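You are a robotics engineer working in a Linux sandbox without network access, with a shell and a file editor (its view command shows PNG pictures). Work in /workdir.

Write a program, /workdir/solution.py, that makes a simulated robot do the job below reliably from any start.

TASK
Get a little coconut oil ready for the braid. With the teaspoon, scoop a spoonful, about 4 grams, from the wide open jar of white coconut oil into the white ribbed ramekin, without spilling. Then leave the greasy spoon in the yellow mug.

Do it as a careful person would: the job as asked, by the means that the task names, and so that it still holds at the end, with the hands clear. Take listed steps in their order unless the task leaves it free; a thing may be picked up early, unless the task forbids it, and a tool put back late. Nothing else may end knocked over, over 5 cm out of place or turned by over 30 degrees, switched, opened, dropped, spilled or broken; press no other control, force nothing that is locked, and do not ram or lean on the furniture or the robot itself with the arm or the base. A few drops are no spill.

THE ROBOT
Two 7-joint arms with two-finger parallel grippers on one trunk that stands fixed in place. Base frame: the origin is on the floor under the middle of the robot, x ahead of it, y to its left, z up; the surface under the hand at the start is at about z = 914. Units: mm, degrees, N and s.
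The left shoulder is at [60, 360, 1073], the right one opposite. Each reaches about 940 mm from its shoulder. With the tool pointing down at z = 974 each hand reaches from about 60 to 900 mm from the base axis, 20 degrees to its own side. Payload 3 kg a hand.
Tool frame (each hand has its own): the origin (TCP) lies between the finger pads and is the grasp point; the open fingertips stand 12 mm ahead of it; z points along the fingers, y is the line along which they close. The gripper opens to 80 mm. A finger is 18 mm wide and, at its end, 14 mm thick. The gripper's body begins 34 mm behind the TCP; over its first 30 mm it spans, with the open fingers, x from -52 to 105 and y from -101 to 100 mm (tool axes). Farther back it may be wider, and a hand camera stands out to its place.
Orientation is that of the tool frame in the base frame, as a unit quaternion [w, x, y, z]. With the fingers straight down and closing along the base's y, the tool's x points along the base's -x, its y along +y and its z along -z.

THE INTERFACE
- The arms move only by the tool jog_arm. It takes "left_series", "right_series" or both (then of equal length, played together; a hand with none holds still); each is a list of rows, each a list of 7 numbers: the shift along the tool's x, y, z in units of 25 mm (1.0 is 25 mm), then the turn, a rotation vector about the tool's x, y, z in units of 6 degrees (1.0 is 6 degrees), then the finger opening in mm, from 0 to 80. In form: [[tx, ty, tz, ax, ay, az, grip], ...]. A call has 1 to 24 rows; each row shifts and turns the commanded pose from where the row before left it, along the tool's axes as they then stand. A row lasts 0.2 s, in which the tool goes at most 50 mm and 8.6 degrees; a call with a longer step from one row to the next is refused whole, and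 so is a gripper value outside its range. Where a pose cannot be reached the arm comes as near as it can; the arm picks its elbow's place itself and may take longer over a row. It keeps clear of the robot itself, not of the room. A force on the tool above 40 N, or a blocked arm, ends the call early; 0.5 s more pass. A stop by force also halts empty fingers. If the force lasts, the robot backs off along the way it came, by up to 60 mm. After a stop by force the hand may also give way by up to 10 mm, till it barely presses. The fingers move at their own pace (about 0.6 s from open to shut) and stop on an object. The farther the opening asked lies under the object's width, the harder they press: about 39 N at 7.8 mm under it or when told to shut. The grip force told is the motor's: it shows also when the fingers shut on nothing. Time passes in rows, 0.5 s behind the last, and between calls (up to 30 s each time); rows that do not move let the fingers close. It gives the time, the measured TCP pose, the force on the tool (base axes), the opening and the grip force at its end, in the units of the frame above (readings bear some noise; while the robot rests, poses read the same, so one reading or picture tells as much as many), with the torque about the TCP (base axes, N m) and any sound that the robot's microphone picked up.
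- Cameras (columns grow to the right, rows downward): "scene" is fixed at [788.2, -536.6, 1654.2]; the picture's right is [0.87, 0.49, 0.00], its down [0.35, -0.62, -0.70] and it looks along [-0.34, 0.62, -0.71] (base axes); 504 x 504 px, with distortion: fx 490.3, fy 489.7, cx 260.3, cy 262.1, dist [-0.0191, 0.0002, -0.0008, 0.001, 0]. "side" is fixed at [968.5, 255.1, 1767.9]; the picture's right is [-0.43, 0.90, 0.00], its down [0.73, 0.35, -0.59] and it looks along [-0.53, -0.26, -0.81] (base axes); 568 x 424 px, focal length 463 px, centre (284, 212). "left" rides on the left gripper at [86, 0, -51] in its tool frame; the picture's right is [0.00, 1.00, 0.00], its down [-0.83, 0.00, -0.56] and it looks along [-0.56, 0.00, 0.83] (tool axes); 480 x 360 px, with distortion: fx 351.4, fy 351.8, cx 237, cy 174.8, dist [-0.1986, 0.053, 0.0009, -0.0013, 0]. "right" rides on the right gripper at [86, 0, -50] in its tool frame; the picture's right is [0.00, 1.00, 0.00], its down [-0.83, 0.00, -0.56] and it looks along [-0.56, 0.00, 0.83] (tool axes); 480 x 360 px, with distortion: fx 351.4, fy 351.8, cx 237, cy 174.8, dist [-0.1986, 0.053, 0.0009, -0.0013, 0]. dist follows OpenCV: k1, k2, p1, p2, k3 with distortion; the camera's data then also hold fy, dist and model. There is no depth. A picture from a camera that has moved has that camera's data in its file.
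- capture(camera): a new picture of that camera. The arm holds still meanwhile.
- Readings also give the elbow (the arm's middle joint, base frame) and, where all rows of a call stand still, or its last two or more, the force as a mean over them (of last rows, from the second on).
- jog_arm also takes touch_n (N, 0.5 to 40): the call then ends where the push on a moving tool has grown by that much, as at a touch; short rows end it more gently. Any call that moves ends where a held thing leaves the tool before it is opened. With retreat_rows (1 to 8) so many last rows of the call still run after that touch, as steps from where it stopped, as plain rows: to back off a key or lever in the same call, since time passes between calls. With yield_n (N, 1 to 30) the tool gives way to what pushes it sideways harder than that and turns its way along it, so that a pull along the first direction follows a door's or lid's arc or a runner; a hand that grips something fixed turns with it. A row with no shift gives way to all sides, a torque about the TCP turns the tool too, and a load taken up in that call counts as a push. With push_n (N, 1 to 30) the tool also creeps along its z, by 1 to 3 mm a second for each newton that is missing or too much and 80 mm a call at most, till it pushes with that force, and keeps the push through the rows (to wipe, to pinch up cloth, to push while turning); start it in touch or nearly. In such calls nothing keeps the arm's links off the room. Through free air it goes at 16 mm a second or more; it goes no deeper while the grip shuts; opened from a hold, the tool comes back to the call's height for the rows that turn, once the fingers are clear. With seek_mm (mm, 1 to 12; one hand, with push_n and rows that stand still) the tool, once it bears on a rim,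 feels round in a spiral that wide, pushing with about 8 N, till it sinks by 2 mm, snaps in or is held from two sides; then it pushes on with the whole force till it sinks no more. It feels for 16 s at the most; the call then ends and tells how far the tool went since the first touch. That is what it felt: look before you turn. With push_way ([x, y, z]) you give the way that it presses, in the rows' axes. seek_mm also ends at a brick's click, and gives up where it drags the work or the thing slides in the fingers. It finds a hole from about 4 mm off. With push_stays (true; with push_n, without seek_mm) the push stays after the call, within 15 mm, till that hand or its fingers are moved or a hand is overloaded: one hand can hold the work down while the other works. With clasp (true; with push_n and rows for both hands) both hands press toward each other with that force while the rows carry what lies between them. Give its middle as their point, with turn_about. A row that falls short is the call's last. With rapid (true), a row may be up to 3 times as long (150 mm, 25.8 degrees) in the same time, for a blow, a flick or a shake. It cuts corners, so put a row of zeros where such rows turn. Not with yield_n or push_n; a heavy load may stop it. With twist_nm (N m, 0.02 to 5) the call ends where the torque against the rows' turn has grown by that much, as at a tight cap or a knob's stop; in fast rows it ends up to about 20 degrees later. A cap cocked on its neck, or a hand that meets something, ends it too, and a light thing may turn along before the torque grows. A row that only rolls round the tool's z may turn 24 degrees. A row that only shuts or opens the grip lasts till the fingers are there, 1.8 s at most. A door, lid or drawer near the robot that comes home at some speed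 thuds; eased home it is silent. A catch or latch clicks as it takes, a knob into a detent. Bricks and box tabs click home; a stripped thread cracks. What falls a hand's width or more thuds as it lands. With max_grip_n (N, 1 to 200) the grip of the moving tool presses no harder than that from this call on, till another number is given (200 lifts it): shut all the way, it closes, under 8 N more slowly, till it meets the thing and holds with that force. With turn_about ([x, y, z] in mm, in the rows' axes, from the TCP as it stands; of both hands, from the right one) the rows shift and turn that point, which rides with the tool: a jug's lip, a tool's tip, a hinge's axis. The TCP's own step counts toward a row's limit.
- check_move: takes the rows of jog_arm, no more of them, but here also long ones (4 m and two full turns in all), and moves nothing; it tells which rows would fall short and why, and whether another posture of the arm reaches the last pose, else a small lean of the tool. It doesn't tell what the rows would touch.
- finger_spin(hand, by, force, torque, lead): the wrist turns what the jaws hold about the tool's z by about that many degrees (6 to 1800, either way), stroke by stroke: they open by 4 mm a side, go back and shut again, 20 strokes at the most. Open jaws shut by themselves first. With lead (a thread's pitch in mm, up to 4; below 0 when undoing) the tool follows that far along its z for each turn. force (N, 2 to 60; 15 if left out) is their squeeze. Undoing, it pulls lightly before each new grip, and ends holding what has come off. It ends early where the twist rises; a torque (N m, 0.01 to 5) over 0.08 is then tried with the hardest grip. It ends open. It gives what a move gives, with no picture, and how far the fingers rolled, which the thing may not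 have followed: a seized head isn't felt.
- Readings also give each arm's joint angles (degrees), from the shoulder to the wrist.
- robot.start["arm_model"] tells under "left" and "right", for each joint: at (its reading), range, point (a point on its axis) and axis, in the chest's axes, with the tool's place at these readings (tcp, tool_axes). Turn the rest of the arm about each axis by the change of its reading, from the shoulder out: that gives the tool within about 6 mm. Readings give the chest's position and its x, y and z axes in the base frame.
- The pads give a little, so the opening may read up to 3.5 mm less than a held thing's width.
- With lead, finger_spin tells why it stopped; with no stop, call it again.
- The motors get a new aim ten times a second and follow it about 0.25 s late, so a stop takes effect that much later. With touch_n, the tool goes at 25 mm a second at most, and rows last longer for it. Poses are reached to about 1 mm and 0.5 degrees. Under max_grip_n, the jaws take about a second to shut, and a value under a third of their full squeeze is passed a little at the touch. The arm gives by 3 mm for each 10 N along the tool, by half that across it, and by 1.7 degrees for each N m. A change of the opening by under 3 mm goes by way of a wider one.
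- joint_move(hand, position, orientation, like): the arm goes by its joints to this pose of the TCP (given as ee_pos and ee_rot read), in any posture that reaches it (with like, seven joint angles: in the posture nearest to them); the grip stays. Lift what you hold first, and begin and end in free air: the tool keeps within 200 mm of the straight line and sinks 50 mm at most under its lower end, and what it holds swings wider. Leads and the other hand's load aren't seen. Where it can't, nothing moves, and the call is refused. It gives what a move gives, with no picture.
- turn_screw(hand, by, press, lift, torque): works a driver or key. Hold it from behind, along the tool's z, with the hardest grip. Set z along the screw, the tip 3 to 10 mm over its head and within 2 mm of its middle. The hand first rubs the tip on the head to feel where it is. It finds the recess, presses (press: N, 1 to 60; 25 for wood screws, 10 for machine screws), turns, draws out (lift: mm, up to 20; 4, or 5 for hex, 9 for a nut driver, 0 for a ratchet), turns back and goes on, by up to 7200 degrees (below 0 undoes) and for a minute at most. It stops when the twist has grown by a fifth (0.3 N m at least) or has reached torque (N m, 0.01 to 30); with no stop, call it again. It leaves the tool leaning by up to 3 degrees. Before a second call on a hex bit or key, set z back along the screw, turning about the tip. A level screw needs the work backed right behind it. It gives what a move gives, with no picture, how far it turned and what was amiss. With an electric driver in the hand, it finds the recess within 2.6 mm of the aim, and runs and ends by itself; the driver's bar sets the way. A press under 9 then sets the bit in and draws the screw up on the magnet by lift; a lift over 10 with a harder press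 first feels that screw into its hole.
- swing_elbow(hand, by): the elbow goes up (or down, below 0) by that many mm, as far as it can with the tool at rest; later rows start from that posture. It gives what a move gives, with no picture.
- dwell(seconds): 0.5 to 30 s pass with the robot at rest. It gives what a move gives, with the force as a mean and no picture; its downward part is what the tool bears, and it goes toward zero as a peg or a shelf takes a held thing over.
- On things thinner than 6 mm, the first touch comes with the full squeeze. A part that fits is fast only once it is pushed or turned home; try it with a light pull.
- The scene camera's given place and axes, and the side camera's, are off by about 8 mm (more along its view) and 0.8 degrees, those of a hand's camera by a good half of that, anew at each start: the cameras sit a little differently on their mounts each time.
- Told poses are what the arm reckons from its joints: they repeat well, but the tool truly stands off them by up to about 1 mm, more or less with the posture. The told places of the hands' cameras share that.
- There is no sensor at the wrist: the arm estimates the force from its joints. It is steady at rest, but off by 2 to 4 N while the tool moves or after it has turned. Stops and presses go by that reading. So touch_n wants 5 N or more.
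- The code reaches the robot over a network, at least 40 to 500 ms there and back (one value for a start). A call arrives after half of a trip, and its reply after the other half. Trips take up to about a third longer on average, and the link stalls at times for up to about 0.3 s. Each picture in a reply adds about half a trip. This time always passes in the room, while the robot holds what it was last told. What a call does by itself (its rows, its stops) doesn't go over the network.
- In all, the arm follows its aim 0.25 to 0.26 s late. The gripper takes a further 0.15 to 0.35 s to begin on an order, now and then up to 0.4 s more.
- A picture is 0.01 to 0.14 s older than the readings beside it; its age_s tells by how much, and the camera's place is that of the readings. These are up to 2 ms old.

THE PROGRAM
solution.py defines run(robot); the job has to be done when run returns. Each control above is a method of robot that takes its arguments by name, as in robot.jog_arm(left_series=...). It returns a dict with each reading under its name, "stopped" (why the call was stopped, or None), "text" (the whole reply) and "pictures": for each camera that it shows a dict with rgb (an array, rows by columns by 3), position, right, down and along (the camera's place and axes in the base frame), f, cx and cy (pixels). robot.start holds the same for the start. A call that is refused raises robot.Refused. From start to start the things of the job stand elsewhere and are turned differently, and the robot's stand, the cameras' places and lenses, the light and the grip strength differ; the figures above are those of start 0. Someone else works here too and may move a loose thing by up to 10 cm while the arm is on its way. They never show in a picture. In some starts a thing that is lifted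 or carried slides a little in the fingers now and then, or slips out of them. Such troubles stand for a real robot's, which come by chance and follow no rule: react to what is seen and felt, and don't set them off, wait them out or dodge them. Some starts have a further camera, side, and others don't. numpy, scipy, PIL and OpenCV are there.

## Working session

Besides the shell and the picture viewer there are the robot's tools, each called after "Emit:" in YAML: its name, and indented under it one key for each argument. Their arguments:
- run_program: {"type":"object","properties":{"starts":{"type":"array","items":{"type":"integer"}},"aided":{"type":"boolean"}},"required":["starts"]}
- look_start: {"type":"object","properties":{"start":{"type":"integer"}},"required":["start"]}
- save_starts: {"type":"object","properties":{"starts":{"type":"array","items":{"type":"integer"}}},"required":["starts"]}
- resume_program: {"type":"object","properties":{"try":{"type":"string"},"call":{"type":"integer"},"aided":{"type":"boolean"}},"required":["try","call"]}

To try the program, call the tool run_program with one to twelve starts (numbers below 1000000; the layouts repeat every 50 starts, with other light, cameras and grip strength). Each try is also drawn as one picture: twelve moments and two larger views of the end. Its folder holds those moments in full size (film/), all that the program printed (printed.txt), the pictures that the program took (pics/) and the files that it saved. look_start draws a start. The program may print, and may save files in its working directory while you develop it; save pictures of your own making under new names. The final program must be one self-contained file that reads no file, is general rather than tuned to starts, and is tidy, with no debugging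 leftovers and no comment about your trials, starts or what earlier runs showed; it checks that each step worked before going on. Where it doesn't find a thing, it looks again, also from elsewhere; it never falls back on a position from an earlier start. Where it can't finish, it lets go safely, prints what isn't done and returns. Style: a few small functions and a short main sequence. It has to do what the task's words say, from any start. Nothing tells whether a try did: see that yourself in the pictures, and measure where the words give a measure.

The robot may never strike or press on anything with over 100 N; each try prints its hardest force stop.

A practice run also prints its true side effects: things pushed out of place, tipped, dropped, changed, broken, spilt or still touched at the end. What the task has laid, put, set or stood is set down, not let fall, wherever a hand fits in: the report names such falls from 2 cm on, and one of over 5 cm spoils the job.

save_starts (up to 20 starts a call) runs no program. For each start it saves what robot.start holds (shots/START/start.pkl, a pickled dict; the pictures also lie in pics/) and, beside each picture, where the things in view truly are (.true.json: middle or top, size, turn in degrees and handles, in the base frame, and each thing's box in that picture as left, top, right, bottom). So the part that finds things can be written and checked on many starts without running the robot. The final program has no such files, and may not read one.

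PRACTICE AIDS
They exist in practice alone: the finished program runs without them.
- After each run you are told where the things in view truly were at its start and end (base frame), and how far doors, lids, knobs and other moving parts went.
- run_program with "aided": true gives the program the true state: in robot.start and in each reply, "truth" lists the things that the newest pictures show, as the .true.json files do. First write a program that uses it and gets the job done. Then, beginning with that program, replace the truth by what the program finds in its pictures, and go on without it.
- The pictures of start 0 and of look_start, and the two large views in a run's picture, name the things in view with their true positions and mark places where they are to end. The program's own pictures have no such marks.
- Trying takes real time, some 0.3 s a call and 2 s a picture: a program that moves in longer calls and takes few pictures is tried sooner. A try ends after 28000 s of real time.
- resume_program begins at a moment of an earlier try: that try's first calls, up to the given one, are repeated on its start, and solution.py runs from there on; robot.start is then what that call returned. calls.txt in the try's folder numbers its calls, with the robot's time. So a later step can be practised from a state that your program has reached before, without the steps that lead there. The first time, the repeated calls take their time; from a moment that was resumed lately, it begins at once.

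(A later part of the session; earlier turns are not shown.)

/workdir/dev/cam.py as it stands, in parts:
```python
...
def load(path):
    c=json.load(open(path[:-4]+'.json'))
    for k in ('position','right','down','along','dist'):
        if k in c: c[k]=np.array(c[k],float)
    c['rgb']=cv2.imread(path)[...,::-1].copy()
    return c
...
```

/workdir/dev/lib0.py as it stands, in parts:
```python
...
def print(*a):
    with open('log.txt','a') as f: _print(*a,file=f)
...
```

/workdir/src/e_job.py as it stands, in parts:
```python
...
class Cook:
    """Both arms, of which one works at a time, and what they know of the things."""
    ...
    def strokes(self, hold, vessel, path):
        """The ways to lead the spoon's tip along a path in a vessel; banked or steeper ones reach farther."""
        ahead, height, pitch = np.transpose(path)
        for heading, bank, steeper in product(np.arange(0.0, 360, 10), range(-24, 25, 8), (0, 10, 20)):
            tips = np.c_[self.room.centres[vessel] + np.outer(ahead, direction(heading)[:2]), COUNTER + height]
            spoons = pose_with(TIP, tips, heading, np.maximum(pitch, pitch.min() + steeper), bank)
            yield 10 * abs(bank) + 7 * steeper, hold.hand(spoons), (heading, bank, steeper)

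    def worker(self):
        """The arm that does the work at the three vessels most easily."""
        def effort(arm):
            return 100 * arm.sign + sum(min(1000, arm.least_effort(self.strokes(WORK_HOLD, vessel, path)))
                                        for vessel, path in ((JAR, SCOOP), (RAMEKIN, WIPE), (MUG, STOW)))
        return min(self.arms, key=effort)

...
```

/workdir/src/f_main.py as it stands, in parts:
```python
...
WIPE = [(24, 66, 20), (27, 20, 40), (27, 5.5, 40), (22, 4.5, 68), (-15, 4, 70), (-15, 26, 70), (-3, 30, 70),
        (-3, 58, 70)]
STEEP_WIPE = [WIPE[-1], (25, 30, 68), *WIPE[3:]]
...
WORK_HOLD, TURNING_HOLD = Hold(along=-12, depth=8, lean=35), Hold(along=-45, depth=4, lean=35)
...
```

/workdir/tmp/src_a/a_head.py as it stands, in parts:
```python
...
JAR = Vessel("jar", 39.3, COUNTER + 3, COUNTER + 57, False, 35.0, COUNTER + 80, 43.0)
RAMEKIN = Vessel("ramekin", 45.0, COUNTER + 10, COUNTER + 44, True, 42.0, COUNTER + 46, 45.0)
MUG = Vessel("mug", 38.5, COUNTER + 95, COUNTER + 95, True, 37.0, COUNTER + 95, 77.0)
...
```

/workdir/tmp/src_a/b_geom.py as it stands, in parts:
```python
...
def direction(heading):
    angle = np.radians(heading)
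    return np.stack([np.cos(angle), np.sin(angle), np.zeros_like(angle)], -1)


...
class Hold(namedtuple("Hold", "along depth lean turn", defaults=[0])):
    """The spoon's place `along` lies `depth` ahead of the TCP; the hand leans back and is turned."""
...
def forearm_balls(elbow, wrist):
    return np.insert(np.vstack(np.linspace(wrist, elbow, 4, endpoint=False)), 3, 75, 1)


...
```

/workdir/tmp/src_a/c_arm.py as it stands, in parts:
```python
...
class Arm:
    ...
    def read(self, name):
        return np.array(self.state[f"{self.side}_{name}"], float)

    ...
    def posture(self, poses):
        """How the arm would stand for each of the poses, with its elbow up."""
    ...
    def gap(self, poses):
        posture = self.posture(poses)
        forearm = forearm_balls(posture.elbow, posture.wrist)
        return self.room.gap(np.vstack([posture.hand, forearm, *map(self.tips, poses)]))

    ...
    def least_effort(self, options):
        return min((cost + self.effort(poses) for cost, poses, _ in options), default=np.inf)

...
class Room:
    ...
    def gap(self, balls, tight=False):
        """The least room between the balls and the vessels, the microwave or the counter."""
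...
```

```bash
cd /workdir; ls -lt dev tmp | head -60; cat src/a_head.py src/b_geom.py; cat dev/dbg1.py
```

```text
tmp:
total 243132
-rw-r--r-- 1 agent agent    575419 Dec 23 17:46 m.png
drwxr-xr-x 2 agent agent      4096 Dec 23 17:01 src_a
-rw-r--r-- 1 agent agent    714695 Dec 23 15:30 e.png
-rw-r--r-- 1 agent agent     49965 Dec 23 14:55 solution_final_a.py
-rw-r--r-- 1 agent agent    511724 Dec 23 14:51 f.png
-rw-r--r-- 1 agent agent      1109 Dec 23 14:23 a.txt
-rw-r--r-- 1 agent agent      1414 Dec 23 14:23 b.txt
drwxr-xr-x 2 agent agent      4096 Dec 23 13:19 src_056
-rw-r--r-- 1 agent agent     55187 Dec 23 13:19 solution_056_dev.py
-rw-r--r-- 1 agent agent      4277 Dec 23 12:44 mock_b.txt
-rw-r--r-- 1 agent agent      4261 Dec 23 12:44 mock_a.txt
-rw-r--r-- 1 agent agent      2230 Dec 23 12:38 s1.txt
-rw-r--r-- 1 agent agent      3044 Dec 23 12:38 s0.txt
drwxr-xr-x 2 agent agent      4096 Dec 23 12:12 src_053
drwxr-xr-x 2 agent agent      4096 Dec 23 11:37 src_051
-rw-r--r-- 1 agent agent     47138 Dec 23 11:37 solution_051.py
-rw-r--r-- 1 agent agent 159027480 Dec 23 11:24 surveys.pkl
-rw-r--r-- 1 agent agent    684498 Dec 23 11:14 z.png
-rw-r--r-- 1 agent agent   2592346 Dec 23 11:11 m1.png
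-rw-r--r-- 1 agent agent  55047554 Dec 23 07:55 jars.pkl
drwxr-xr-x 4 agent agent      4096 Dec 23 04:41 pick
drwxr-xr-x 2 agent agent      4096 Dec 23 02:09 src_with_flip
-rw-r--r-- 1 agent agent  24401920 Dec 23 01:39 lumps.pkl
-rw-r--r-- 1 agent agent   1033899 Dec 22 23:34 b.png
-rw-r--r-- 1 agent agent       266 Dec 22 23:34 a.py
-rw-r--r-- 1 agent agent    594897 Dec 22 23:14 a.png
-rw-r--r-- 1 agent agent   3536797 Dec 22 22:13 m2.png

dev:
total 556
-rw-r--r-- 1 agent agent  614 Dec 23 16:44 bw.py
-rw-r--r-- 1 agent agent  760 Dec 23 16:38 r9.py
-rw-r--r-- 1 agent agent 1189 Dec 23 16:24 t77.py
-rwxr-xr-x 1 agent agent  172 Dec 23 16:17 w.sh
-rw-r--r-- 1 agent agent  950 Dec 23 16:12 wv.py
-rw-r--r-- 1 agent agent  531 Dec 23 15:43 r8.py
-rw-r--r-- 1 agent agent  796 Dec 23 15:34 res2.py
-rw-r--r-- 1 agent agent  755 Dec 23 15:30 aw.py
-rw-r--r-- 1 agent agent  518 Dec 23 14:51 pu.py
-rw-r--r-- 1 agent agent 1119 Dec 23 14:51 ez.py
-rw-r--r-- 1 agent agent  389 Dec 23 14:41 ends.py
-rwxr-xr-x 1 agent agent  506 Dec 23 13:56 sh.sh
-rw-r--r-- 1 agent agent  650 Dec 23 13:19 r7.py
-rw-r--r-- 1 agent agent  921 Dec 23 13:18 pk2.py
-rw-r--r-- 1 agent agent  885 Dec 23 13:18 pk.py
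-rw-r--r-- 1 agent agent  495 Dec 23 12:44 r6.py
-rw-r--r-- 1 agent agent  768 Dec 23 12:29 t76.py
-rw-r--r-- 1 agent agent 4623 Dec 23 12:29 mock.py
-rw-r--r-- 1 agent agent 1135 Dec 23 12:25 t75.py
-rw-r--r-- 1 agent agent  496 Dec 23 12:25 t74.py
-rw-r--r-- 1 agent agent 1129 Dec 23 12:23 t73.py
-rw-r--r-- 1 agent agent 1029 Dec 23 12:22 t72.py
-rw-r--r-- 1 agent agent  893 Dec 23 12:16 t71.py
-rw-r--r-- 1 agent agent 1652 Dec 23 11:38 t70.py
-rw-r--r-- 1 agent agent  702 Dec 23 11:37 t69.py
-rw-r--r-- 1 agent agent  536 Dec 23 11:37 t68.py
-rw-r--r-- 1 agent agent 1103 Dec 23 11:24 t67.py
-rw-r--r-- 1 agent agent 1351 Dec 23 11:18 t66.py
"""Scoop a spoonful of coconut oil from the jar into the ramekin, then leave the spoon in the mug.

Lengths are in mm and angles in degrees. A pose is [x, y, z, heading, pitch, bank]: its x axis
points along the heading, dipped by the pitch, and its z axis down, swung aside by the bank.
"""
from collections import namedtuple
from contextlib import suppress
from itertools import combinations, product

import cv2
import numpy as np
from scipy.ndimage import map_coordinates
from scipy.spatial.transform import Rotation

COUNTER, FAR_REACH = 914.0, 835.0

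# A vessel shows as a pale drum (radius ring, from foot up to level), darker within if hollow.
# Its rim has the radius mouth at the height top, and with its handle it fills the radius bulk.
Vessel = namedtuple("Vessel", "name ring foot level hollow mouth top bulk")
JAR = Vessel("jar", 39.3, COUNTER + 3, COUNTER + 57, False, 35.0, COUNTER + 80, 43.0)
RAMEKIN = Vessel("ramekin", 45.0, COUNTER + 10, COUNTER + 44, True, 42.0, COUNTER + 46, 45.0)
MUG = Vessel("mug", 38.5, COUNTER + 95, COUNTER + 95, True, 37.0, COUNTER + 95, 77.0)
MICROWAVE_TOP = COUNTER + 275

# The teaspoon along its length, bowl last: place, half width, height when it lies face up.
SPOON_PROFILE = np.array([
    (-69, 2.0, 2.0), (-64, 4.4, 2.0), (-50, 4.5, 2.5), (-30, 4.1, 5.5), (-10, 3.3, 10.0), (0, 2.8, 12.0),
    (15, 2.2, 13.5), (23, 2.8, 13.0), (25, 4.2, 12.5), (28, 8.4, 11.8), (32, 11.3, 10.9), (38, 13.4, 10.0),
    (45, 14.5, 9.1), (52, 13.8, 8.7), (58, 11.8, 8.7), (63, 9.4, 8.9), (67, 6.2, 9.0), (70, 1.6, 9.0)])
TIP = np.array([70.0, 0.0, -9.0])
FACE_DOWN = np.array([0, 0, 15, 0, -4, 180])  # adds to the pose of a lying spoon
HANDLE_ON_EDGE = 3.3  # the fingers shut further than this only on a handle that has rolled over
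# A spoon that was found rests in a vessel, or on the counter if that is None.
Spoon = namedtuple("Spoon", "match pose vessel")
SPOONFUL, LUMP_RADIUS = 4.0, 11.3  # the grams asked for, and their size as they cling to the spoon

# Balls (x, y, z, radius) that cover the hand, its camera and the last link, in the tool frame.
HAND_BALLS = np.array([(0, y, -55, 24) for y in range(-84, 85, 21)] + [
    (0, -80, -95, 30), (0, 80, -95, 30), (-38, 0, -62, 26), (93, 0, -67, 22), (55, 0, -85, 12),
    (0, 0, -140, 52), (0, 0, -240, 55)], float)
BOWL = np.array([55.0, 0, 46])  # about where the bowl of the held spoon is, in the tool frame
CAMERA, SIGHT = np.array([86.0, 0, -50]), np.array([-0.5624, 0, 0.8269])
UPPER_ARM, FOREARM = 327.0, 393.0
Posture = namedtuple("Posture", "hand elbow wrist twist bend span")
Frame = namedtuple("Frame", "origin axes")


class Trouble(Exception):
    """The job cannot be carried on."""


class SpoonLost(Exception):
    """The spoon is not in the fingers as it should be, and has to be taken up anew."""


# ---------------------------------------------------------------- geometry

def wrap(angle):
    return (angle + 180) % 360 - 180


def unit(vector):
    return vector / np.linalg.norm(vector, axis=-1, keepdims=True)


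def direction(heading):
    angle = np.radians(heading)
    return np.stack([np.cos(angle), np.sin(angle), np.zeros_like(angle)], -1)


def axes(pose):
    return Rotation.from_euler("ZXY", pose[..., [3, 5, 4]], degrees=True).as_matrix() * [1, -1, -1]


def place(pose, points):
    """Points given in the frame of a pose, or of many poses, in the outer frame."""
    origin = pose[:3] if pose.ndim == 1 else pose[:, None, :3]
    return origin + np.asarray(points, float) @ np.swapaxes(axes(pose), -1, -2)


def pose_with(point, at, heading, pitch=0, bank=0):
    """The pose, or poses, with this point of their own at the given place."""
    pose = np.stack(np.broadcast_arrays(0.0, 0.0, 0.0, heading, pitch, bank), -1)
    pose[..., :3] = at - np.einsum("...ij,...j", axes(pose), point)
    return pose


def raised(pose, height):
    return pose + [0, 0, height, 0, 0, 0]


def in_steps(poses, step, turn):
    """The way through the poses in short steps, without the first pose. The hand turns about the spoon's bowl."""
    marks, way = [np.r_[place(pose, BOWL), pose[3:]] for pose in poses], []
    for start, end in zip(marks, marks[1:]):
        shift, swing = np.linalg.norm(np.split(end - start, 2), axis=1)
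        way.extend(np.linspace(start, end, int(np.ceil(max(shift / step, swing / turn, 1))) + 1)[1:])
    return [pose_with(BOWL, mark[:3], *mark[3:]) for mark in way]


def face_down(spoon):
    return spoon[..., 5] > 90


def spoon_line(places):
    """Points on the spoon's middle line, in its own frame."""
    height = np.interp(places, SPOON_PROFILE[:, 0], SPOON_PROFILE[:, 2])
    return np.stack([places, np.zeros_like(height), -height], -1)


def spoon_half_width(places):
    return np.interp(places, SPOON_PROFILE[:, 0], SPOON_PROFILE[:, 1], left=0, right=0)


class Hold(namedtuple("Hold", "along depth lean turn", defaults=[0])):
    """The spoon's place `along` lies `depth` ahead of the TCP; the hand leans back and is turned."""

    def hand(self, spoon):
        pinch = place(spoon, [spoon_line(self.along)])[..., 0, :]
        pitch, bank = wrap(2 * spoon[..., 4:].T) / 2 * np.cos(np.radians(self.turn))
        return pose_with([0, 0, self.depth], pinch, spoon[..., 3] + self.turn, pitch - self.lean, bank)

    def spoon(self, hand):
        pinch, same = place(hand, [0, 0, self.depth]), np.cos(np.radians(self.turn))
        return pose_with(spoon_line(self.along), pinch, hand[3] - self.turn,
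                         same * (hand[4] + self.lean), same * hand[5])


def gazes(target, distance, headings=range(0, 360, 15), slants=(5, 20, 35), aside=0):
    """Options for a hand to aim its camera at or beside the target. Of the slants, the first is best."""
    focus = CAMERA + distance * SIGHT + [0, aside, 0]
    return [(2 * abs(slant - slants[0]), [pose_with(focus, target, heading, slant - 34)], None)
            for heading, slant in product(headings, slants)]


def finger_balls(hand, opening):
    centres = [(0, side * (opening / 2 + y), z) for side in (-1, 1) for y, z in ((8, 2), (20, -24))]
    return np.c_[place(hand, centres), np.full(4, 13)]


def forearm_balls(elbow, wrist):
    return np.insert(np.vstack(np.linspace(wrist, elbow, 4, endpoint=False)), 3, 75, 1)


def spoon_balls(spoon):
    places = np.linspace(-62, 60, 14)
    return np.c_[place(spoon, spoon_line(places)), spoon_half_width(places) + 3]



import json, pickle, traceback, time as _time
_print=print
def _fmt(v):
    if isinstance(v,np.ndarray): return np.round(v,1).tolist()
    if isinstance(v,(float,np.floating)): return round(float(v),2)
    if isinstance(v,Vessel): return v.name
    if isinstance(v,Arm): return v.side
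    if isinstance(v,tuple): return tuple(_fmt(x) for x in v)
    if isinstance(v,list): return f'[{len(v)}]'
    if isinstance(v,(str,int,bool,np.bool_,type(None))): return v
    return type(v).__name__
def log(*a):
    with open('log.txt','a') as f: _print(*[v if isinstance(v,list) else _fmt(v) for v in a],file=f)
DATA=[]; SPY=[None]; TAG=['start']
class Spy:
    def __init__(s,robot):
        s._r=robot; s.start=robot.start; s.Refused=robot.Refused; s.truth={}; s.n=0; s.t=0; s._note(robot.start); SPY[0]=s
    def _note(s,r):
        for t in r.get('truth',[]):
            o=s.truth.get(t['name'])
            if o and t['name'] not in('teaspoon','hair lock') and 'centre' in t and np.abs(np.subtract(o['centre'],t['centre'])).max()>2: log('MOVED',t['name'],o['centre'],t['centre'])
            s.truth[t['name']]=t
    def __getattr__(s,name):
        def call(**kw):
            r=getattr(s._r,name)(**kw); s._note(r); s.n+=1
            side='left' if 'left_series' in kw else 'right'
            if name=='jog_arm':
                s.t=r['time_s']
                q=r[side+'_ee_rot']; e=Rotation.from_quat([*q[1:],q[0]]).as_euler('ZYX',degrees=True)
                log('   ',s.n,side[0],r['time_s'],len(kw[side+'_series']),[round(v) for v in r[side+'_ee_pos']],[round(v) for v in e[:2]],'w',r[side+'_width'],'F',[round(v) for v in r[side+'_wrist_force']],'e',round(r[side+'_elbow'][1]),'q',[round(v) for v in r[side+'_joint angles']])
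                if r['stopped']: log('STOP',s.n,r['stopped'][:110])
                for k in r:
                    if 'sound' in k or 'heard' in k: log('SOUND',k,str(r[k]))
            elif name=='swing_elbow': log('    swing',s.n,r['time_s'],r[kw['hand']+'_elbow'],r[kw['hand']+'_ee_pos'],r['stopped'],r['text'][:90].replace('\n',' '))
            elif name=='check_move':
                if 'fall short' in r['text']: log('  check',s.n,r['text'][:160])
            return r
        return call
    def centre(s,v):
        t=s.truth.get({'jar':'coconut oil jar','ramekin':'oil dish','mug':'mug'}[v.name])
        if not t: return np.zeros(2)
        c=np.array(t['centre'][:2])
        return c-18.5*direction(float(t['yaw']))[:2] if v.name=='mug' else c
    def spoon(s):
        t=s.truth.get('teaspoon'); return t and f"true {t['centre']} yaw {t['yaw']} tilt {t.get('tilt')}"
def _wrap(name,after):
    f=globals()[name]
    def g(*a,**k):
        r=f(*a,**k); after(r,*a,**k); return r
    globals()[name]=g
_wrap('fit_vessel',lambda r,views,v,g: log(' vessel',v,r[0],'match',r[1],'err',r[0]-SPY[0].centre(v)))
_wrap('fit_spoon',lambda r,*a,**k: log(' spoon',r,'mid',place(r.pose,[0,0,-7]),SPY[0].spoon()))
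_wrap('fit_propped',lambda r,*a,**k: log(' propped',r,'mid',place(r.pose,[0,0,-7]),SPY[0].spoon()))
LAST=[None]
_wrap('best_fit',lambda r,*a: LAST.__setitem__(0,r))
_wrap('fit_oval',lambda r,*a: log(' lump',r,LAST[0]))
_wrap('refit_spoon',lambda r,*a,**k: log(' refit',r.match,r.pose,SPY[0].spoon()))
_wrap('aligned_mount',lambda r,m,*a: log(' align',np.round(Rotation.from_matrix(r.axes@m.axes.T).as_rotvec(degrees=True),2).tolist(),r.origin))
_wrap('fit_hold',lambda r,view,hand,hold: log(' hold',r[0][:3],'match',r[1],'mid',place(r[0].spoon(hand),[0,0,-7]),r[0].spoon(hand)[3:],SPY[0].spoon()))
def _trace(owner,name):
    f=getattr(owner,name) if owner else globals()[name]
    def g(*a,**k):
        log('>',name,*[_fmt(v) for v in a[1:]],'call',SPY[0].n); TAG.append(name+''.join('_'+v.name for v in a if isinstance(v,Vessel)))
        try: return f(*a,**k)
        finally: TAG.pop()
    setattr(owner,name,g) if owner else globals().update({name:g})
for _n in 'survey locate find_spoon grasp lay_down check_hold press_level turn_over drag_clear serve_oil stow_spoon scoop wipe weigh let_go sees_dollop sees_spoon_in'.split():
    if hasattr(Cook,_n): _trace(Cook,_n)
    elif _n in globals(): _trace(None,_n)
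_view=Arm.view
def _rec(a,pic,tag): DATA.append(dict(tag=tag,n=SPY[0].n,side=a.side,pic=pic,pos=a.read('ee_pos'),rot=a.read('ee_rot'),width=a.read('width'),truth=dict(SPY[0].truth),hold=a.hold and tuple(a.hold),mount=tuple(a.mount),centres={v.name:c for v,c in a.room.centres.items()}))
def _v(a,*p,**k):
    v=_view(a,*p,**k); _rec(a,v.lens,TAG[-1]); return v
Arm.view=_v
_init=Arm.__init__
def _i(a,*p): _init(a,*p); _rec(a,a.state['pictures'][a.side],'start')
Arm.__init__=_i
_choose=Arm.choose
def _c(a,o):
    r=_choose(a,o)
    if r[0] is None or r[1] is not None: log(' chose',a,r[1],'effort',r[0] is not None and a.effort(r[0]))
    return r
Arm.choose=_c
_run=run
def run(robot):
    try: _run(Spy(robot))
    except Exception: log(traceback.format_exc()); raise
    finally: log('END',SPY[0].t,SPY[0].spoon()); pickle.dump(DATA,open('data.pkl','wb'))
```

```bash
cd /workdir; diff -r tmp/src_a src; head -30 runs/081_start604747/log.txt | cut -c1-200; grep -n "^>" runs/081_start558793/log.txt | cut -c1-80 | tr '\n' ';'
```

```text
diff -r tmp/src_a/e_job.py src/e_job.py
290c290,291
<         way = np.r_[0, np.cumsum(np.linalg.norm(np.diff(path, axis=0)[:, :2], axis=1))]
---
>         ahead, rise, tilt = np.abs(np.diff(path, axis=0)).T
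>         way = np.r_[0, np.cumsum(np.maximum(np.hypot(ahead, rise), 0.7 * tilt))]
diff -r tmp/src_a/f_main.py src/f_main.py
6,7c6,8
< WIPE = [(24, 66, 20), (27, 20, 40), (27, 5.5, 40), (10, 4.5, 52), (-15, 4, 70), (-15, 26, 70), (-3, 30, 70),
<         (-3, 40, 70), (8, 56, 45), (24, 66, 20)]
---
> WIPE = [(24, 66, 20), (27, 20, 40), (27, 5.5, 40), (22, 4.5, 68), (-15, 4, 70), (-15, 26, 70), (-3, 30, 70),
>         (-3, 58, 70)]
> STEEP_WIPE = [WIPE[-1], (25, 30, 68), *WIPE[3:]]
37,38c38,42
<         if cook.stroke(RAMEKIN, np.subtract(WIPE, (0, press, 0)), 2.2) and not cook.weigh_load():
<             return loaded
---
>         for path in (WIPE, STEEP_WIPE):  # a lump left hanging at the tip would creep under a levelled spoon
>             if not cook.stroke(RAMEKIN, np.subtract(path, (0, press, 0)), 2.2):
>                 break
>             if cook.weigh_load() < 0.6 * SPOONFUL:
>                 return loaded
> survey call 0
    1 r 3.0 10 [330, -400, 1300] [180, 0] w 80.0 F [0, 2, 2] e -370 q [1, -47, -5, 125, -4, 102, -3]
    3 l 5.4 6 [481, 266, 1286] [-145, -24] w 80.0 F [1, 1, 0] e 356 q [2, -10, 2, 96, 16, 111, 43]
    6 l 8.0 4 [603, 260, 1268] [-170, -9] w 80.0 F [-1, 0, 0] e 343 q [5, 7, 4, 79, 3, 102, 20]
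    9 l 11.0 6 [548, 331, 1275] [145, -14] w 80.0 F [-1, 0, 0] e 352 q [3, -3, 4, 90, -7, 105, -30]
 align [0.25, 0.42, -0.5] [87.3, -1.5, -44.1]
    11 l 18.6 7 [329, 398, 1300] [-180, 0] w 80.0 F [0, 3, 0] e 344 q [-6, -47, -1, 125, -1, 102, -6]
    13 r 22.2 11 [480, -136, 1285] [145, -24] w 80.0 F [3, 2, 5] e -335 q [1, -5, 17, 92, 21, 107, 56]
    16 r 24.8 4 [603, -129, 1268] [170, -9] w 80.0 F [0, 1, 3] e -317 q [6, 15, 19, 69, 1, 104, 35]
    19 r 27.8 6 [548, -201, 1276] [-145, -14] w 80.0 F [-1, -1, -2] e -331 q [1, 3, 20, 83, -5, 108, -15]
 align [-0.18, -0.0, 0.28] [84.4, 0.0, -41.0]
 vessel jar [621.5, -48.8] match 0.84 err [621.5, -48.8]
 vessel ramekin [834.7, -79.5] match 0.58 err [834.7, -79.5]
 vessel mug [724.2, -220.0] match 0.65 err [724.2, -220.0]
 vessel ramekin [623.8, -46.7] match 0.67 err [623.8, -46.7]
 vessel jar [830.8, -80.5] match 0.43 err [830.8, -80.5]
 vessel mug [724.2, -220.0] match 0.65 err [724.2, -220.0]
 spoon (0.84, [644.8, 266.0, 914.0, 162.0, 0.0, 0.0], None) mid [644.8, 266.0, 921.0] None
> serve_oil call 20
    21 r 61.8 9 [330, -398, 1300] [-180, 0] w 80.0 F [0, 2, 1] e -320 q [-12, -47, 2, 125, 2, 102, -10]
> grasp left [24] call 21
 chose left (-12, 5.93, 18, 0) effort 0.0
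    23 l 65.8 14 [657, 261, 1029] [162, -18] w 60.0 F [-2, 2, 0] e 336 q [3, 24, 8, 90, -6, 85, -5]
 refit 0.91 [645.6, 268.1, 914.0, 161.9, 0.0, 0.0] None
    25 l 68.1 4 [659, 264, 949] [162, -18] w 24.0 F [-2, 1, 1] e 337 q [3, 28, 8, 96, -6, 74, -5]
 refit -0.47 [656.3, 280.3, 914.0, 173.1, 0.0, 0.0] None
    27 l 70.1 1 [659, 264, 949] [162, -18] w 15.0 F [-1, 1, 0] e 337 q [3, 28, 8, 96, -6, 74, -5]
    28 l 72.2 6 [666, 262, 1023] [162, -18] w 15.0 F [-2, 1, -1] e 337 q [3, 25, 8, 89, -5, 84, -6]
> find_spoon call 28
    30 l 74.6 6 [593, 281, 1176] [165, -9] w 79.8 F [-3, 1, -2] e 347 q [1, 2, 8, 99, -1, 88, -6]
1:> survey call 0;19:> serve_oil call 20;20:> grasp right [24] call 20;28:> find_spoon call 27;36:> serve_oil call 35;37:> grasp left [48] call 35;43:> press_level (-12, 7.86, 35, 0) call 40;53:> lay_down right call 48;60:> grasp right [24] call 54;73:> scoop call 66;74:> locate jar call 66;82:> find_spoon call 73;90:> serve_oil call 81;92:> grasp right [48] call 82;99:> press_level (-12, 7.86, 35, 0) call 88;119:> find_spoon call 107;127:> serve_oil call 115;129:> grasp right [48] call 116;136:> press_level (-12, 7.86, 35, 0) call 122;157:> find_spoon call 141;165:> serve_oil call 149;167:> grasp right [48] call 150;174:> press_level (-12, 7.86, 35, 0) call 156;191:> scoop call 171;192:> locate jar call 171;200:> find_spoon call 178;208:> serve_oil call 186;210:> grasp right [48] call 187;217:> press_level (-12, 7.86, 35, 0) call 193;229:> scoop call 204;230:> locate jar call 204;233:> check_hold call 207;239:> check_hold call 213;242:> locate jar call 214;245:> check_hold call 217;251:> check_hold call 223;254:> wipe call 224;255:> locate ramekin call 224;259:> check_hold call 228;270:> check_hold call 237;273:> stow_spoon call 238;274:> locate mug call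 238;277:> check_hold call 241;284:> sees_spoon_in mug call 247;285:> locate mug call 247;289:> locate ramekin call 250;
```

```bash
cd /workdir; cat dev/t77.py; grep -n FAR_REACH src/*.py; sed -n 73,120p runs/081_start558793/log.txt | cut -c1-170; cat runs/081_start558793/printed.txt
```

```text
import glob,json,pickle,types,numpy as np
exec(''.join(open(f).read() for f in sorted(glob.glob('src/*.py'))))
tail=[(-15,26,70),(-3,30,70),(-3,40,70),(8,56,45),(24,66,20)]; head=[(24,66,20),(27,20,40),(27,5.5,40)]
P={'old':head+[(10,4.5,52),(-15,4,70)]+tail,'v1':head+[(22,4.5,68),(-15,4,70)]+tail,'v80':head+[(22,4.5,80),(-15,4,80)]+tail}
E=[]
for k in range(50):
    T={}
    for f in glob.glob(f'shots/{k}/pics/*.true.json'):
        for t in json.load(open(f))['things']: T[t['name']]=t
    cook=Cook(types.SimpleNamespace(start=pickle.load(open(f'shots/{k}/start.pkl','rb'))))
    cook.room.centres={JAR:np.array(T['coconut oil jar']['centre'][:2]),RAMEKIN:np.array(T['oil dish']['centre'][:2]),MUG:np.array(T['mug']['centre'][:2])-18.5*direction(float(T['mug']['yaw']))[:2]}
    keys=[t['centre'][1] for n,t in T.items() if n.endswith(' key')]; cook.room.microwave=(keys[0] if keys else -348)+6
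    row=[]
    for n,p in P.items():
        WIPE=p; w=cook.worker(); row+=[w.sign,w.least_effort(cook.strokes(WORK_HOLD,RAMEKIN,p))]
    E.append(row)
    if max(row[1::2])>110 or len(set(row[::2]))>1: print(k,np.round(row),cook.room.centres[RAMEKIN])
print(np.median(E,0),np.max(E,0))
src/a_head.py:15:COUNTER, FAR_REACH = 914.0, 835.0
src/d_see.py:180:    spots = np.insert(spots[spots[:, 0] < FAR_REACH], 2, COUNTER + 8, 1)
> scoop call 66
> locate jar call 66
    swing 68 120.7 [284.9, -173.8, 1220.2] [545.7, 266.7, 950.5] None time_s: 120.7 left_ee_pos: [330.6, 400.8, 1298.5] left_ee_rot: [0.003, 0.001, 1.0, -0.001]
    69 r 121.5 22 [546, 267, 950] [119, -35] w 0.0 F [1, -1, 1] e -174 q [34, 49, 18, 70, 25, 54, 93]
STOP 69 stopped in row 1 (right hand): the held thing left the tool; the commanded pose is now the measured one
    swing 70 122.4 [284.9, -173.8, 1220.2] [545.7, 266.7, 950.5] None time_s: 122.4 left_ee_pos: [330.6, 400.8, 1298.5] left_ee_rot: [0.003, 0.001, 1.0, -0.001]
    71 r 123.4 1 [546, 267, 950] [119, -35] w 15.1 F [1, 0, 1] e -174 q [34, 49, 18, 70, 25, 54, 93]
    swing 72 124.2 [284.9, -173.8, 1220.2] [545.7, 266.7, 950.5] None time_s: 124.2 left_ee_pos: [330.6, 400.8, 1298.5] left_ee_rot: [0.003, 0.001, 1.0, -0.001]
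    73 r 126.1 6 [552, 254, 1021] [119, -35] w 15.1 F [1, 0, 0] e -188 q [33, 44, 18, 69, 24, 60, 96]
> find_spoon call 73
    74 r 129.4 13 [449, -89, 1167] [150, -17] w 79.8 F [2, -1, 0] e -338 q [16, -11, 12, 115, 16, 85, 54]
    75 r 132.4 12 [330, -400, 1299] [-180, 0] w 79.8 F [1, -1, 0] e -410 q [11, -48, -10, 125, -8, 102, 2]
    77 l 135.7 9 [546, 254, 1188] [180, -24] w 80.1 F [-1, 0, -1] e 347 q [-6, 5, 17, 93, 3, 106, 12]
 spoon (0.93, [541.6, 270.8, 914.0, 118.0, 0.0, 0.0], None) mid [541.6, 270.8, 921.0] None
    80 l 139.3 5 [561, 271, 1050] [180, -24] w 80.1 F [-2, -1, -2] e 352 q [-6, 9, 16, 107, 2, 87, 10]
 spoon (0.95, [542.1, 271.7, 914.0, 117.8, 0.0, 0.0], None) mid [542.1, 271.7, 921.0] None
 refit 0.73 [542.7, 273.4, 929.0, 114.3, -4.0, 180.0] None
> serve_oil call 81
    82 l 146.9 11 [330, 398, 1299] [180, 0] w 80.1 F [0, 0, -2] e 320 q [-12, -48, 2, 126, 2, 101, -10]
> grasp right [48] call 82
 chose right (-12, 7.86, 35, 0) effort 103.79
    84 r 150.4 13 [458, -61, 1158] [148, -18] w 59.6 F [0, 0, 0] e -329 q [15, -7, 15, 113, 18, 83, 58]
    85 r 153.4 12 [552, 255, 1027] [118, -35] w 59.6 F [0, 0, 1] e -189 q [33, 44, 19, 68, 23, 61, 98]
 refit 0.96 [542.0, 274.0, 914.0, 117.4, 0.0, 0.0] None
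    87 r 154.9 4 [550, 260, 950] [117, -35] w 23.8 F [1, -1, 1] e -181 q [33, 48, 19, 72, 24, 52, 94]
 refit 0.96 [541.9, 274.1, 914.0, 117.1, 0.0, 0.0] None
> press_level (-12, 7.86, 35, 0) call 88
    swing 89 156.0 [287.2, -181.1, 1225.0] [549.7, 259.5, 949.6] None time_s: 156.0 left_ee_pos: [329.0, 398.4, 1299.2] left_ee_rot: [0.002, 0.0, 1.0, 0.002] le
    90 r 157.0 1 [550, 260, 950] [117, -35] w 0.0 F [1, -1, 1] e -181 q [33, 48, 19, 72, 24, 52, 94]
    swing 91 157.8 [287.2, -181.1, 1225.0] [549.8, 259.5, 949.6] None time_s: 157.8 left_ee_pos: [329.0, 398.4, 1299.2] left_ee_rot: [0.002, 0.0, 1.0, 0.002] le
    92 r 159.6 6 [570, 220, 939] [117, -35] w 0.0 F [0, 2, 1] e -199 q [29, 46, 19, 77, 26, 52, 89]
    swing 93 160.5 [293.8, -200.0, 1234.9] [569.9, 219.5, 939.1] None time_s: 160.5 left_ee_pos: [329.0, 398.4, 1299.2] left_ee_rot: [0.002, 0.0, 1.0, 0.002] le
    94 r 161.7 3 [570, 220, 932] [117, -35] w 0.0 F [1, 1, 4] e -199 q [29, 47, 19, 77, 26, 51, 89]
    swing 95 162.6 [294.8, -198.8, 1233.0] [570.3, 219.3, 931.8] None time_s: 162.6 left_ee_pos: [328.8, 398.4, 1299.2] left_ee_rot: [0.002, 0.0, 1.0, 0.002] le
    96 r 163.9 3 [550, 259, 947] [117, -35] w 24.1 F [2, 0, -1] e -180 q [33, 48, 19, 72, 24, 52, 94]
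 refit 0.95 [542.0, 273.2, 914.0, 116.9, 0.0, 0.0] None
    swing 98 165.0 [287.1, -179.8, 1224.0] [549.9, 258.8, 946.8] None time_s: 165.0 left_ee_pos: [329.2, 398.7, 1299.6] left_ee_rot: [0.002, 0.0, 1.0, 0.002] le
    99 r 166.6 5 [549, 259, 930] [116, -35] w 24.1 F [0, -1, 1] e -178 q [33, 50, 19, 73, 25, 51, 93]
    swing 100 167.4 [289.0, -178.1, 1218.0] [549.3, 258.9, 930.5] None time_s: 167.4 left_ee_pos: [329.3, 398.6, 1299.6] left_ee_rot: [0.002, 0.0, 1.0, 0.002] le
    101 r 168.6 1 [549, 258, 930] [117, -35] w 6.2 F [0, -1, 0] e -179 q [33, 49, 19, 73, 25, 51, 93]
    swing 102 169.5 [289.0, -179.1, 1220.1] [548.8, 257.9, 930.4] None time_s: 169.5 left_ee_pos: [329.3, 398.6, 1299.6] left_ee_rot: [0.002, 0.0, 1.0, 0.002] le
    103 r 170.3 1 [549, 258, 950] [117, -35] w 0.0 F [0, -1, 0] e -182 q [33, 48, 19, 73, 25, 52, 94]
    swing 104 171.2 [285.8, -181.8, 1227.8] [548.8, 257.7, 950.3] None time_s: 171.2 left_ee_pos: [329.3, 398.6, 1299.6] left_ee_rot: [0.002, 0.0, 1.0, 0.002] le
    105 r 172.3 1 [549, 258, 950] [117, -35] w 15.1 F [0, -1, 0] e -182 q [33, 48, 19, 73, 25, 52, 94]
    swing 106 173.2 [285.8, -181.8, 1227.8] [548.8, 257.7, 950.3] None time_s: 173.2 left_ee_pos: [329.3, 398.6, 1299.6] left_ee_rot: [0.002, 0.0, 1.0, 0.002] le
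    107 r 175.0 6 [556, 245, 1021] [117, -35] w 15.1 F [-2, -1, -1] e -195 q [32, 42, 19, 72, 25, 59, 96]
> find_spoon call 107
    108 r 178.2 13 [451, -93, 1168] [150, -17] w 80.1 F [-1, -2, 0] e -337 q [14, -11, 13, 115, 17, 85, 54]
The spoon carries about 3.9 g of oil.
Done: a spoonful of oil in the ramekin.
Done: the spoon in the mug.
```

```bash
cd /workdir; cat > dev/t78.py <<'EOF'
import glob,json,pickle,types,sys,numpy as np
exec(''.join(open(f).read() for f in sorted(glob.glob('src/*.py'))))
head=[(24,66,20),(27,20,40),(27,5.5,40)]
OLD=head+[(10,4.5,52),(-15,4,70),(-15,26,70),(-3,30,70),(-3,40,70),(8,56,45),(24,66,20)]
def mk(k):
    T={}
    for f in glob.glob(f'shots/{k}/pics/*.true.json'):
        for t in json.load(open(f))['things']: T[t['name']]=t
    cook=Cook(types.SimpleNamespace(start=pickle.load(open(f'shots/{k}/start.pkl','rb'))))
    cook.room.centres={JAR:np.array(T['coconut oil jar']['centre'][:2]),RAMEKIN:np.array(T['oil dish']['centre'][:2]),MUG:np.array(T['mug']['centre'][:2])-18.5*direction(float(T['mug']['yaw']))[:2]}
    keys=[t['centre'][1] for n,t in T.items() if n.endswith(' key')]; cook.room.microwave=(keys[0] if keys else -348)+6
    return cook
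if __name__=='__main__':
  for k in (47,39,11,30):
    cook=mk(k); w=cook.worker(); print(k,w.side,w.shoulder,{v.name:c.round() for v,c in cook.room.centres.items()},cook.room.microwave)
    for n,p in (('old',OLD),('new',WIPE),('steep',STEEP_WIPE)):
      for arm in cook.arms:
        R=[]
        for cost,poses,label in cook.strokes(WORK_HOLD,RAMEKIN,p):
            P=arm.posture(poses)
            R.append((cost+arm.effort(poses),label,arm.room.gap(P.hand),arm.room.gap(forearm_balls(P.elbow,P.wrist)),P.span.max(),P.span.argmax(),np.abs(P.twist).max(),P.bend.min()))
        R.sort(key=lambda r:r[0]); print(' ',n,arm.side,sum(np.isfinite(r[0]) for r in R))
        for r in R[:3]:
            if np.isfinite(r[0]): print('     ',round(r[0]),r[1],np.round(r[2:]))
EOF
python dev/t78.py
```

```text
47 left [  60.   359.8 1072.9] {'jar': array([624., -48.]), 'ramekin': array([838., -81.]), 'mug': array([ 727., -222.])} -442.0
  old left 4
      439 (np.float64(60.0), -24, 10) [ 18.  60. 719.   0.  65.  61.]
      507 (np.float64(60.0), -24, 20) [ 18.  60. 719.   7.  65.  61.]
      560 (np.float64(70.0), -24, 20) [ 11.  58. 720.   0.  58.  58.]
  old right 13
      255 (np.float64(290.0), 8, 10) [ 20.  80. 722.   0.  54.  81.]
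      270 (np.float64(280.0), 16, 0) [ 18.  64. 713.   0.  57.  60.]
      280 (np.float64(290.0), 16, 0) [  8.  71. 693.   0.  65.  62.]
  new left 3
      442 (np.float64(60.0), -24, 10) [ 18.  60. 721.   7.  65.  61.]
      512 (np.float64(60.0), -24, 20) [ 18.  60. 721.   7.  65.  61.]
      560 (np.float64(70.0), -24, 20) [ 11.  58. 720.   0.  59.  61.]
  new right 0
  steep left 64
      248 (np.float64(130.0), 0, 10) [ 20.  48. 721.   4.  17.  39.]
      251 (np.float64(110.0), 0, 20) [ 33.  63. 711.   4.  27.  48.]
      269 (np.float64(90.0), -16, 0) [ 31.  66. 720.   4.  32.  58.]
  steep right 63
      74 (np.float64(150.0), 0, 0) [ 18.  75. 701.   4. 109.  63.]
      75 (np.float64(160.0), 0, 0) [ 17.  64. 692.   4. 100.  55.]
      88 (np.float64(170.0), 0, 0) [ 18.  54. 686.   4.  89.  48.]
39 right [  60.  -360.  1072.9] {'jar': array([491.,  17.]), 'ramekin': array([832., -31.]), 'mug': array([ 737., -193.])} -392.0
  old left 16
      295 (np.float64(60.0), -24, 0) [ 25.  94. 696.   7.  72.  53.]
      329 (np.float64(50.0), -24, 0) [ 30. 101. 714.   7.  78.  55.]
      335 (np.float64(70.0), -24, 0) [ 23.  89. 715.   0.  65.  52.]
  old right 16
      248 (np.float64(290.0), 16, 0) [ 21.  68. 712.   0.  61.  64.]
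      299 (np.float64(300.0), 16, 0) [ 10.  69. 710.   7.  68.  65.]
      300 (np.float64(290.0), 16, 10) [ 21.  68. 703.   0.  61.  64.]
  new left 14
      300 (np.float64(60.0), -24, 0) [ 25.  94. 698.   7.  73.  53.]
      334 (np.float64(70.0), -24, 0) [ 23.  89. 715.   0.  66.  53.]
      335 (np.float64(50.0), -24, 0) [ 30. 101. 717.   7.  78.  55.]
  new right 2
      437 (np.float64(280.0), 16, 10) [  4.  61. 716.   0.  54.  61.]
      479 (np.float64(280.0), 16, 20) [  4.  61. 702.   0.  54.  61.]
  steep left 111
      108 (np.float64(130.0), 0, 0) [ 26.  79. 721.   4.  18.  52.]
      110 (np.float64(170.0), 0, 0) [ 21.  73. 718.   4.  69.  49.]
      110 (np.float64(140.0), 0, 0) [ 23.  81. 717.   4.  28.  47.]
  steep right 68
      74 (np.float64(160.0), 0, 0) [ 22.  74. 707.   4. 102.  60.]
      79 (np.float64(170.0), 0, 0) [ 21.  63. 700.   4.  91.  52.]
      92 (np.float64(150.0), 0, 0) [ 23.  86. 716.   4. 111.  68.]
11 right [  60.1 -360.  1073. ] {'jar': array([ 614., -159.]), 'ramekin': array([820., -18.]), 'mug': array([ 743., -240.])} -342.0
  old left 32
      245 (np.float64(60.0), -16, 0) [ 31. 138. 713.   7.  64.  67.]
      271 (np.float64(60.0), -24, 0) [ 31. 129. 680.   7.  75.  50.]
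      306 (np.float64(50.0), -24, 0) [ 31. 137. 700.   7.  81.  52.]
  old right 42
      306 (np.float64(290.0), 16, 0) [ 31.  35. 708.   0.  61.  63.]
      311 (np.float64(300.0), 16, 0) [ 31.  27. 702.   7.  68.  64.]
      331 (np.float64(290.0), 24, 0) [ 31.  41. 678.   0.  71.  47.]
  new left 32
      251 (np.float64(60.0), -16, 0) [ 31. 138. 716.   7.  64.  67.]
      276 (np.float64(60.0), -24, 0) [ 31. 129. 683.   7.  75.  50.]
      306 (np.float64(70.0), -24, 0) [ 31. 123. 698.   0.  68.  50.]
  new right 33
      323 (np.float64(290.0), 16, 0) [ 31.  27. 708.   0.  62.  63.]
      330 (np.float64(300.0), 16, 0) [ 31.  20. 705.   7.  68.  64.]
      350 (np.float64(290.0), 24, 0) [ 31.  31. 678.   0.  72.  47.]
  steep left 167
      81 (np.float64(120.0), 0, 0) [ 32. 127. 710.   4.   3.  54.]
      82 (np.float64(180.0), 0, 0) [ 32. 124. 706.   4.  83.  50.]
      82 (np.float64(130.0), 0, 0) [ 32. 123. 704.   4.  14.  48.]
  steep right 159
      56 (np.float64(170.0), 0, 0) [ 32.  82. 695.   4.  93.  52.]
      57 (np.float64(180.0), 0, 0) [ 32.  74. 689.   4.  81.  46.]
      62 (np.float64(190.0), 0, 0) [ 32.  68. 686.   4.  67.  42.]
30 right [  60.1 -360.  1073. ] {'jar': array([ 635., -104.]), 'ramekin': array([ 826., -283.]), 'mug': array([ 676., -341.])} -442.0
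  old left 0
  old right 30
      297 (np.float64(140.0), 0, 20) [ 21.  41. 716.   0. 109.  52.]
      300 (np.float64(250.0), 8, 0) [ 14.  31. 722.   0.  41.  55.]
      312 (np.float64(150.0), 0, 20) [ 28.  42. 718.   0.  98.  45.]
  new left 0
  new right 11
      320 (np.float64(130.0), 0, 20) [ 15.  40. 714.   0. 120.  60.]
      329 (np.float64(140.0), 0, 20) [ 15.  41. 716.   0. 111.  52.]
      340 (np.float64(150.0), 0, 20) [ 15.  42. 718.   0. 100.  45.]
  steep left 0
  steep right 70
      33 (np.float64(130.0), 0, 0) [ 15.  71. 652.   4. 120.  60.]
      48 (np.float64(140.0), 0, 0) [ 15.  65. 642.   4. 111.  52.]
      51 (np.float64(120.0), 0, 0) [ 14.  77. 666.   0. 128.  68.]
```

```bash
cd /workdir; cat > dev/t79.py <<'EOF'
import sys; sys.path.insert(0,'dev')
from t78 import *
from multiprocessing import Pool
CR=[*WIPE[:3],(10,4.5,52),*WIPE[4:]]
SH=[(20,66,20),(20,20,40),(18,5.5,40),(12,4.5,66),*WIPE[4:]]
MID=[*WIPE[:3],(22,4.5,58),(10,4.5,66),*WIPE[4:]]
def job(k):
    rng=np.random.default_rng(k); cook=mk(k); base=dict(cook.room.centres); out={}
    for i in range(24):
        cook.room.centres={v:c+rng.normal(0,2.5,2) for v,c in base.items()}
        hold=Hold(rng.uniform(-14,-3) if i%2 else rng.normal(-12,1),8,35+rng.normal(0,5 if i%2 else 1))
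        for n,p in (('old',OLD),('new',WIPE),('cr',CR),('sh',SH),('mid',MID)):
            for arm in cook.arms:
                out.setdefault((n,arm.side),[]).append(arm.least_effort(cook.strokes(hold,RAMEKIN,p)))
    return k,out
with Pool(4) as pool:
  for k,out in pool.map(job,(47,39,11,30)):
    print(k)
    for key,e in out.items():
        e=np.array(e); print('  ',key,'finite',np.isfinite(e[::2]).sum(),np.isfinite(e[1::2]).sum(),'median',np.median(e).round())
EOF
nproc; time python dev/t79.py
```

```text
2
47
   ('old', 'left') finite 10 11 median 452.0
   ('old', 'right') finite 12 12 median 271.0
   ('new', 'left') finite 9 10 median 494.0
   ('new', 'right') finite 4 2 median inf
   ('cr', 'left') finite 9 10 median 494.0
   ('cr', 'right') finite 12 12 median 273.0
   ('sh', 'left') finite 9 9 median 539.0
   ('sh', 'right') finite 12 12 median 339.0
   ('mid', 'left') finite 9 10 median 494.0
   ('mid', 'right') finite 12 12 median 325.0
39
   ('old', 'left') finite 12 12 median 299.0
   ('old', 'right') finite 12 12 median 249.0
   ('new', 'left') finite 12 12 median 301.0
   ('new', 'right') finite 7 11 median 434.0
   ('cr', 'left') finite 12 12 median 301.0
   ('cr', 'right') finite 12 12 median 249.0
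   ('sh', 'left') finite 12 12 median 303.0
   ('sh', 'right') finite 12 12 median 299.0
   ('mid', 'left') finite 12 12 median 301.0
   ('mid', 'right') finite 12 12 median 287.0
11
   ('old', 'left') finite 12 12 median 247.0
   ('old', 'right') finite 12 12 median 307.0
   ('new', 'left') finite 12 12 median 253.0
   ('new', 'right') finite 12 12 median 324.0
   ('cr', 'left') finite 12 12 median 253.0
   ('cr', 'right') finite 12 12 median 307.0
   ('sh', 'left') finite 12 12 median 253.0
   ('sh', 'right') finite 12 12 median 309.0
   ('mid', 'left') finite 12 12 median 253.0
   ('mid', 'right') finite 12 12 median 307.0
30
   ('old', 'left') finite 0 0 median inf
   ('old', 'right') finite 12 12 median 290.0
   ('new', 'left') finite 0 0 median inf
   ('new', 'right') finite 12 12 median 325.0
   ('cr', 'left') finite 0 0 median inf
   ('cr', 'right') finite 12 12 median 290.0
   ('sh', 'left') finite 0 0 median inf
   ('sh', 'right') finite 12 12 median 323.0
   ('mid', 'left') finite 0 0 median inf
   ('mid', 'right') finite 12 12 median 310.0
real	7m38.430s
user	13m37.630s
sys	0m0.835s
```

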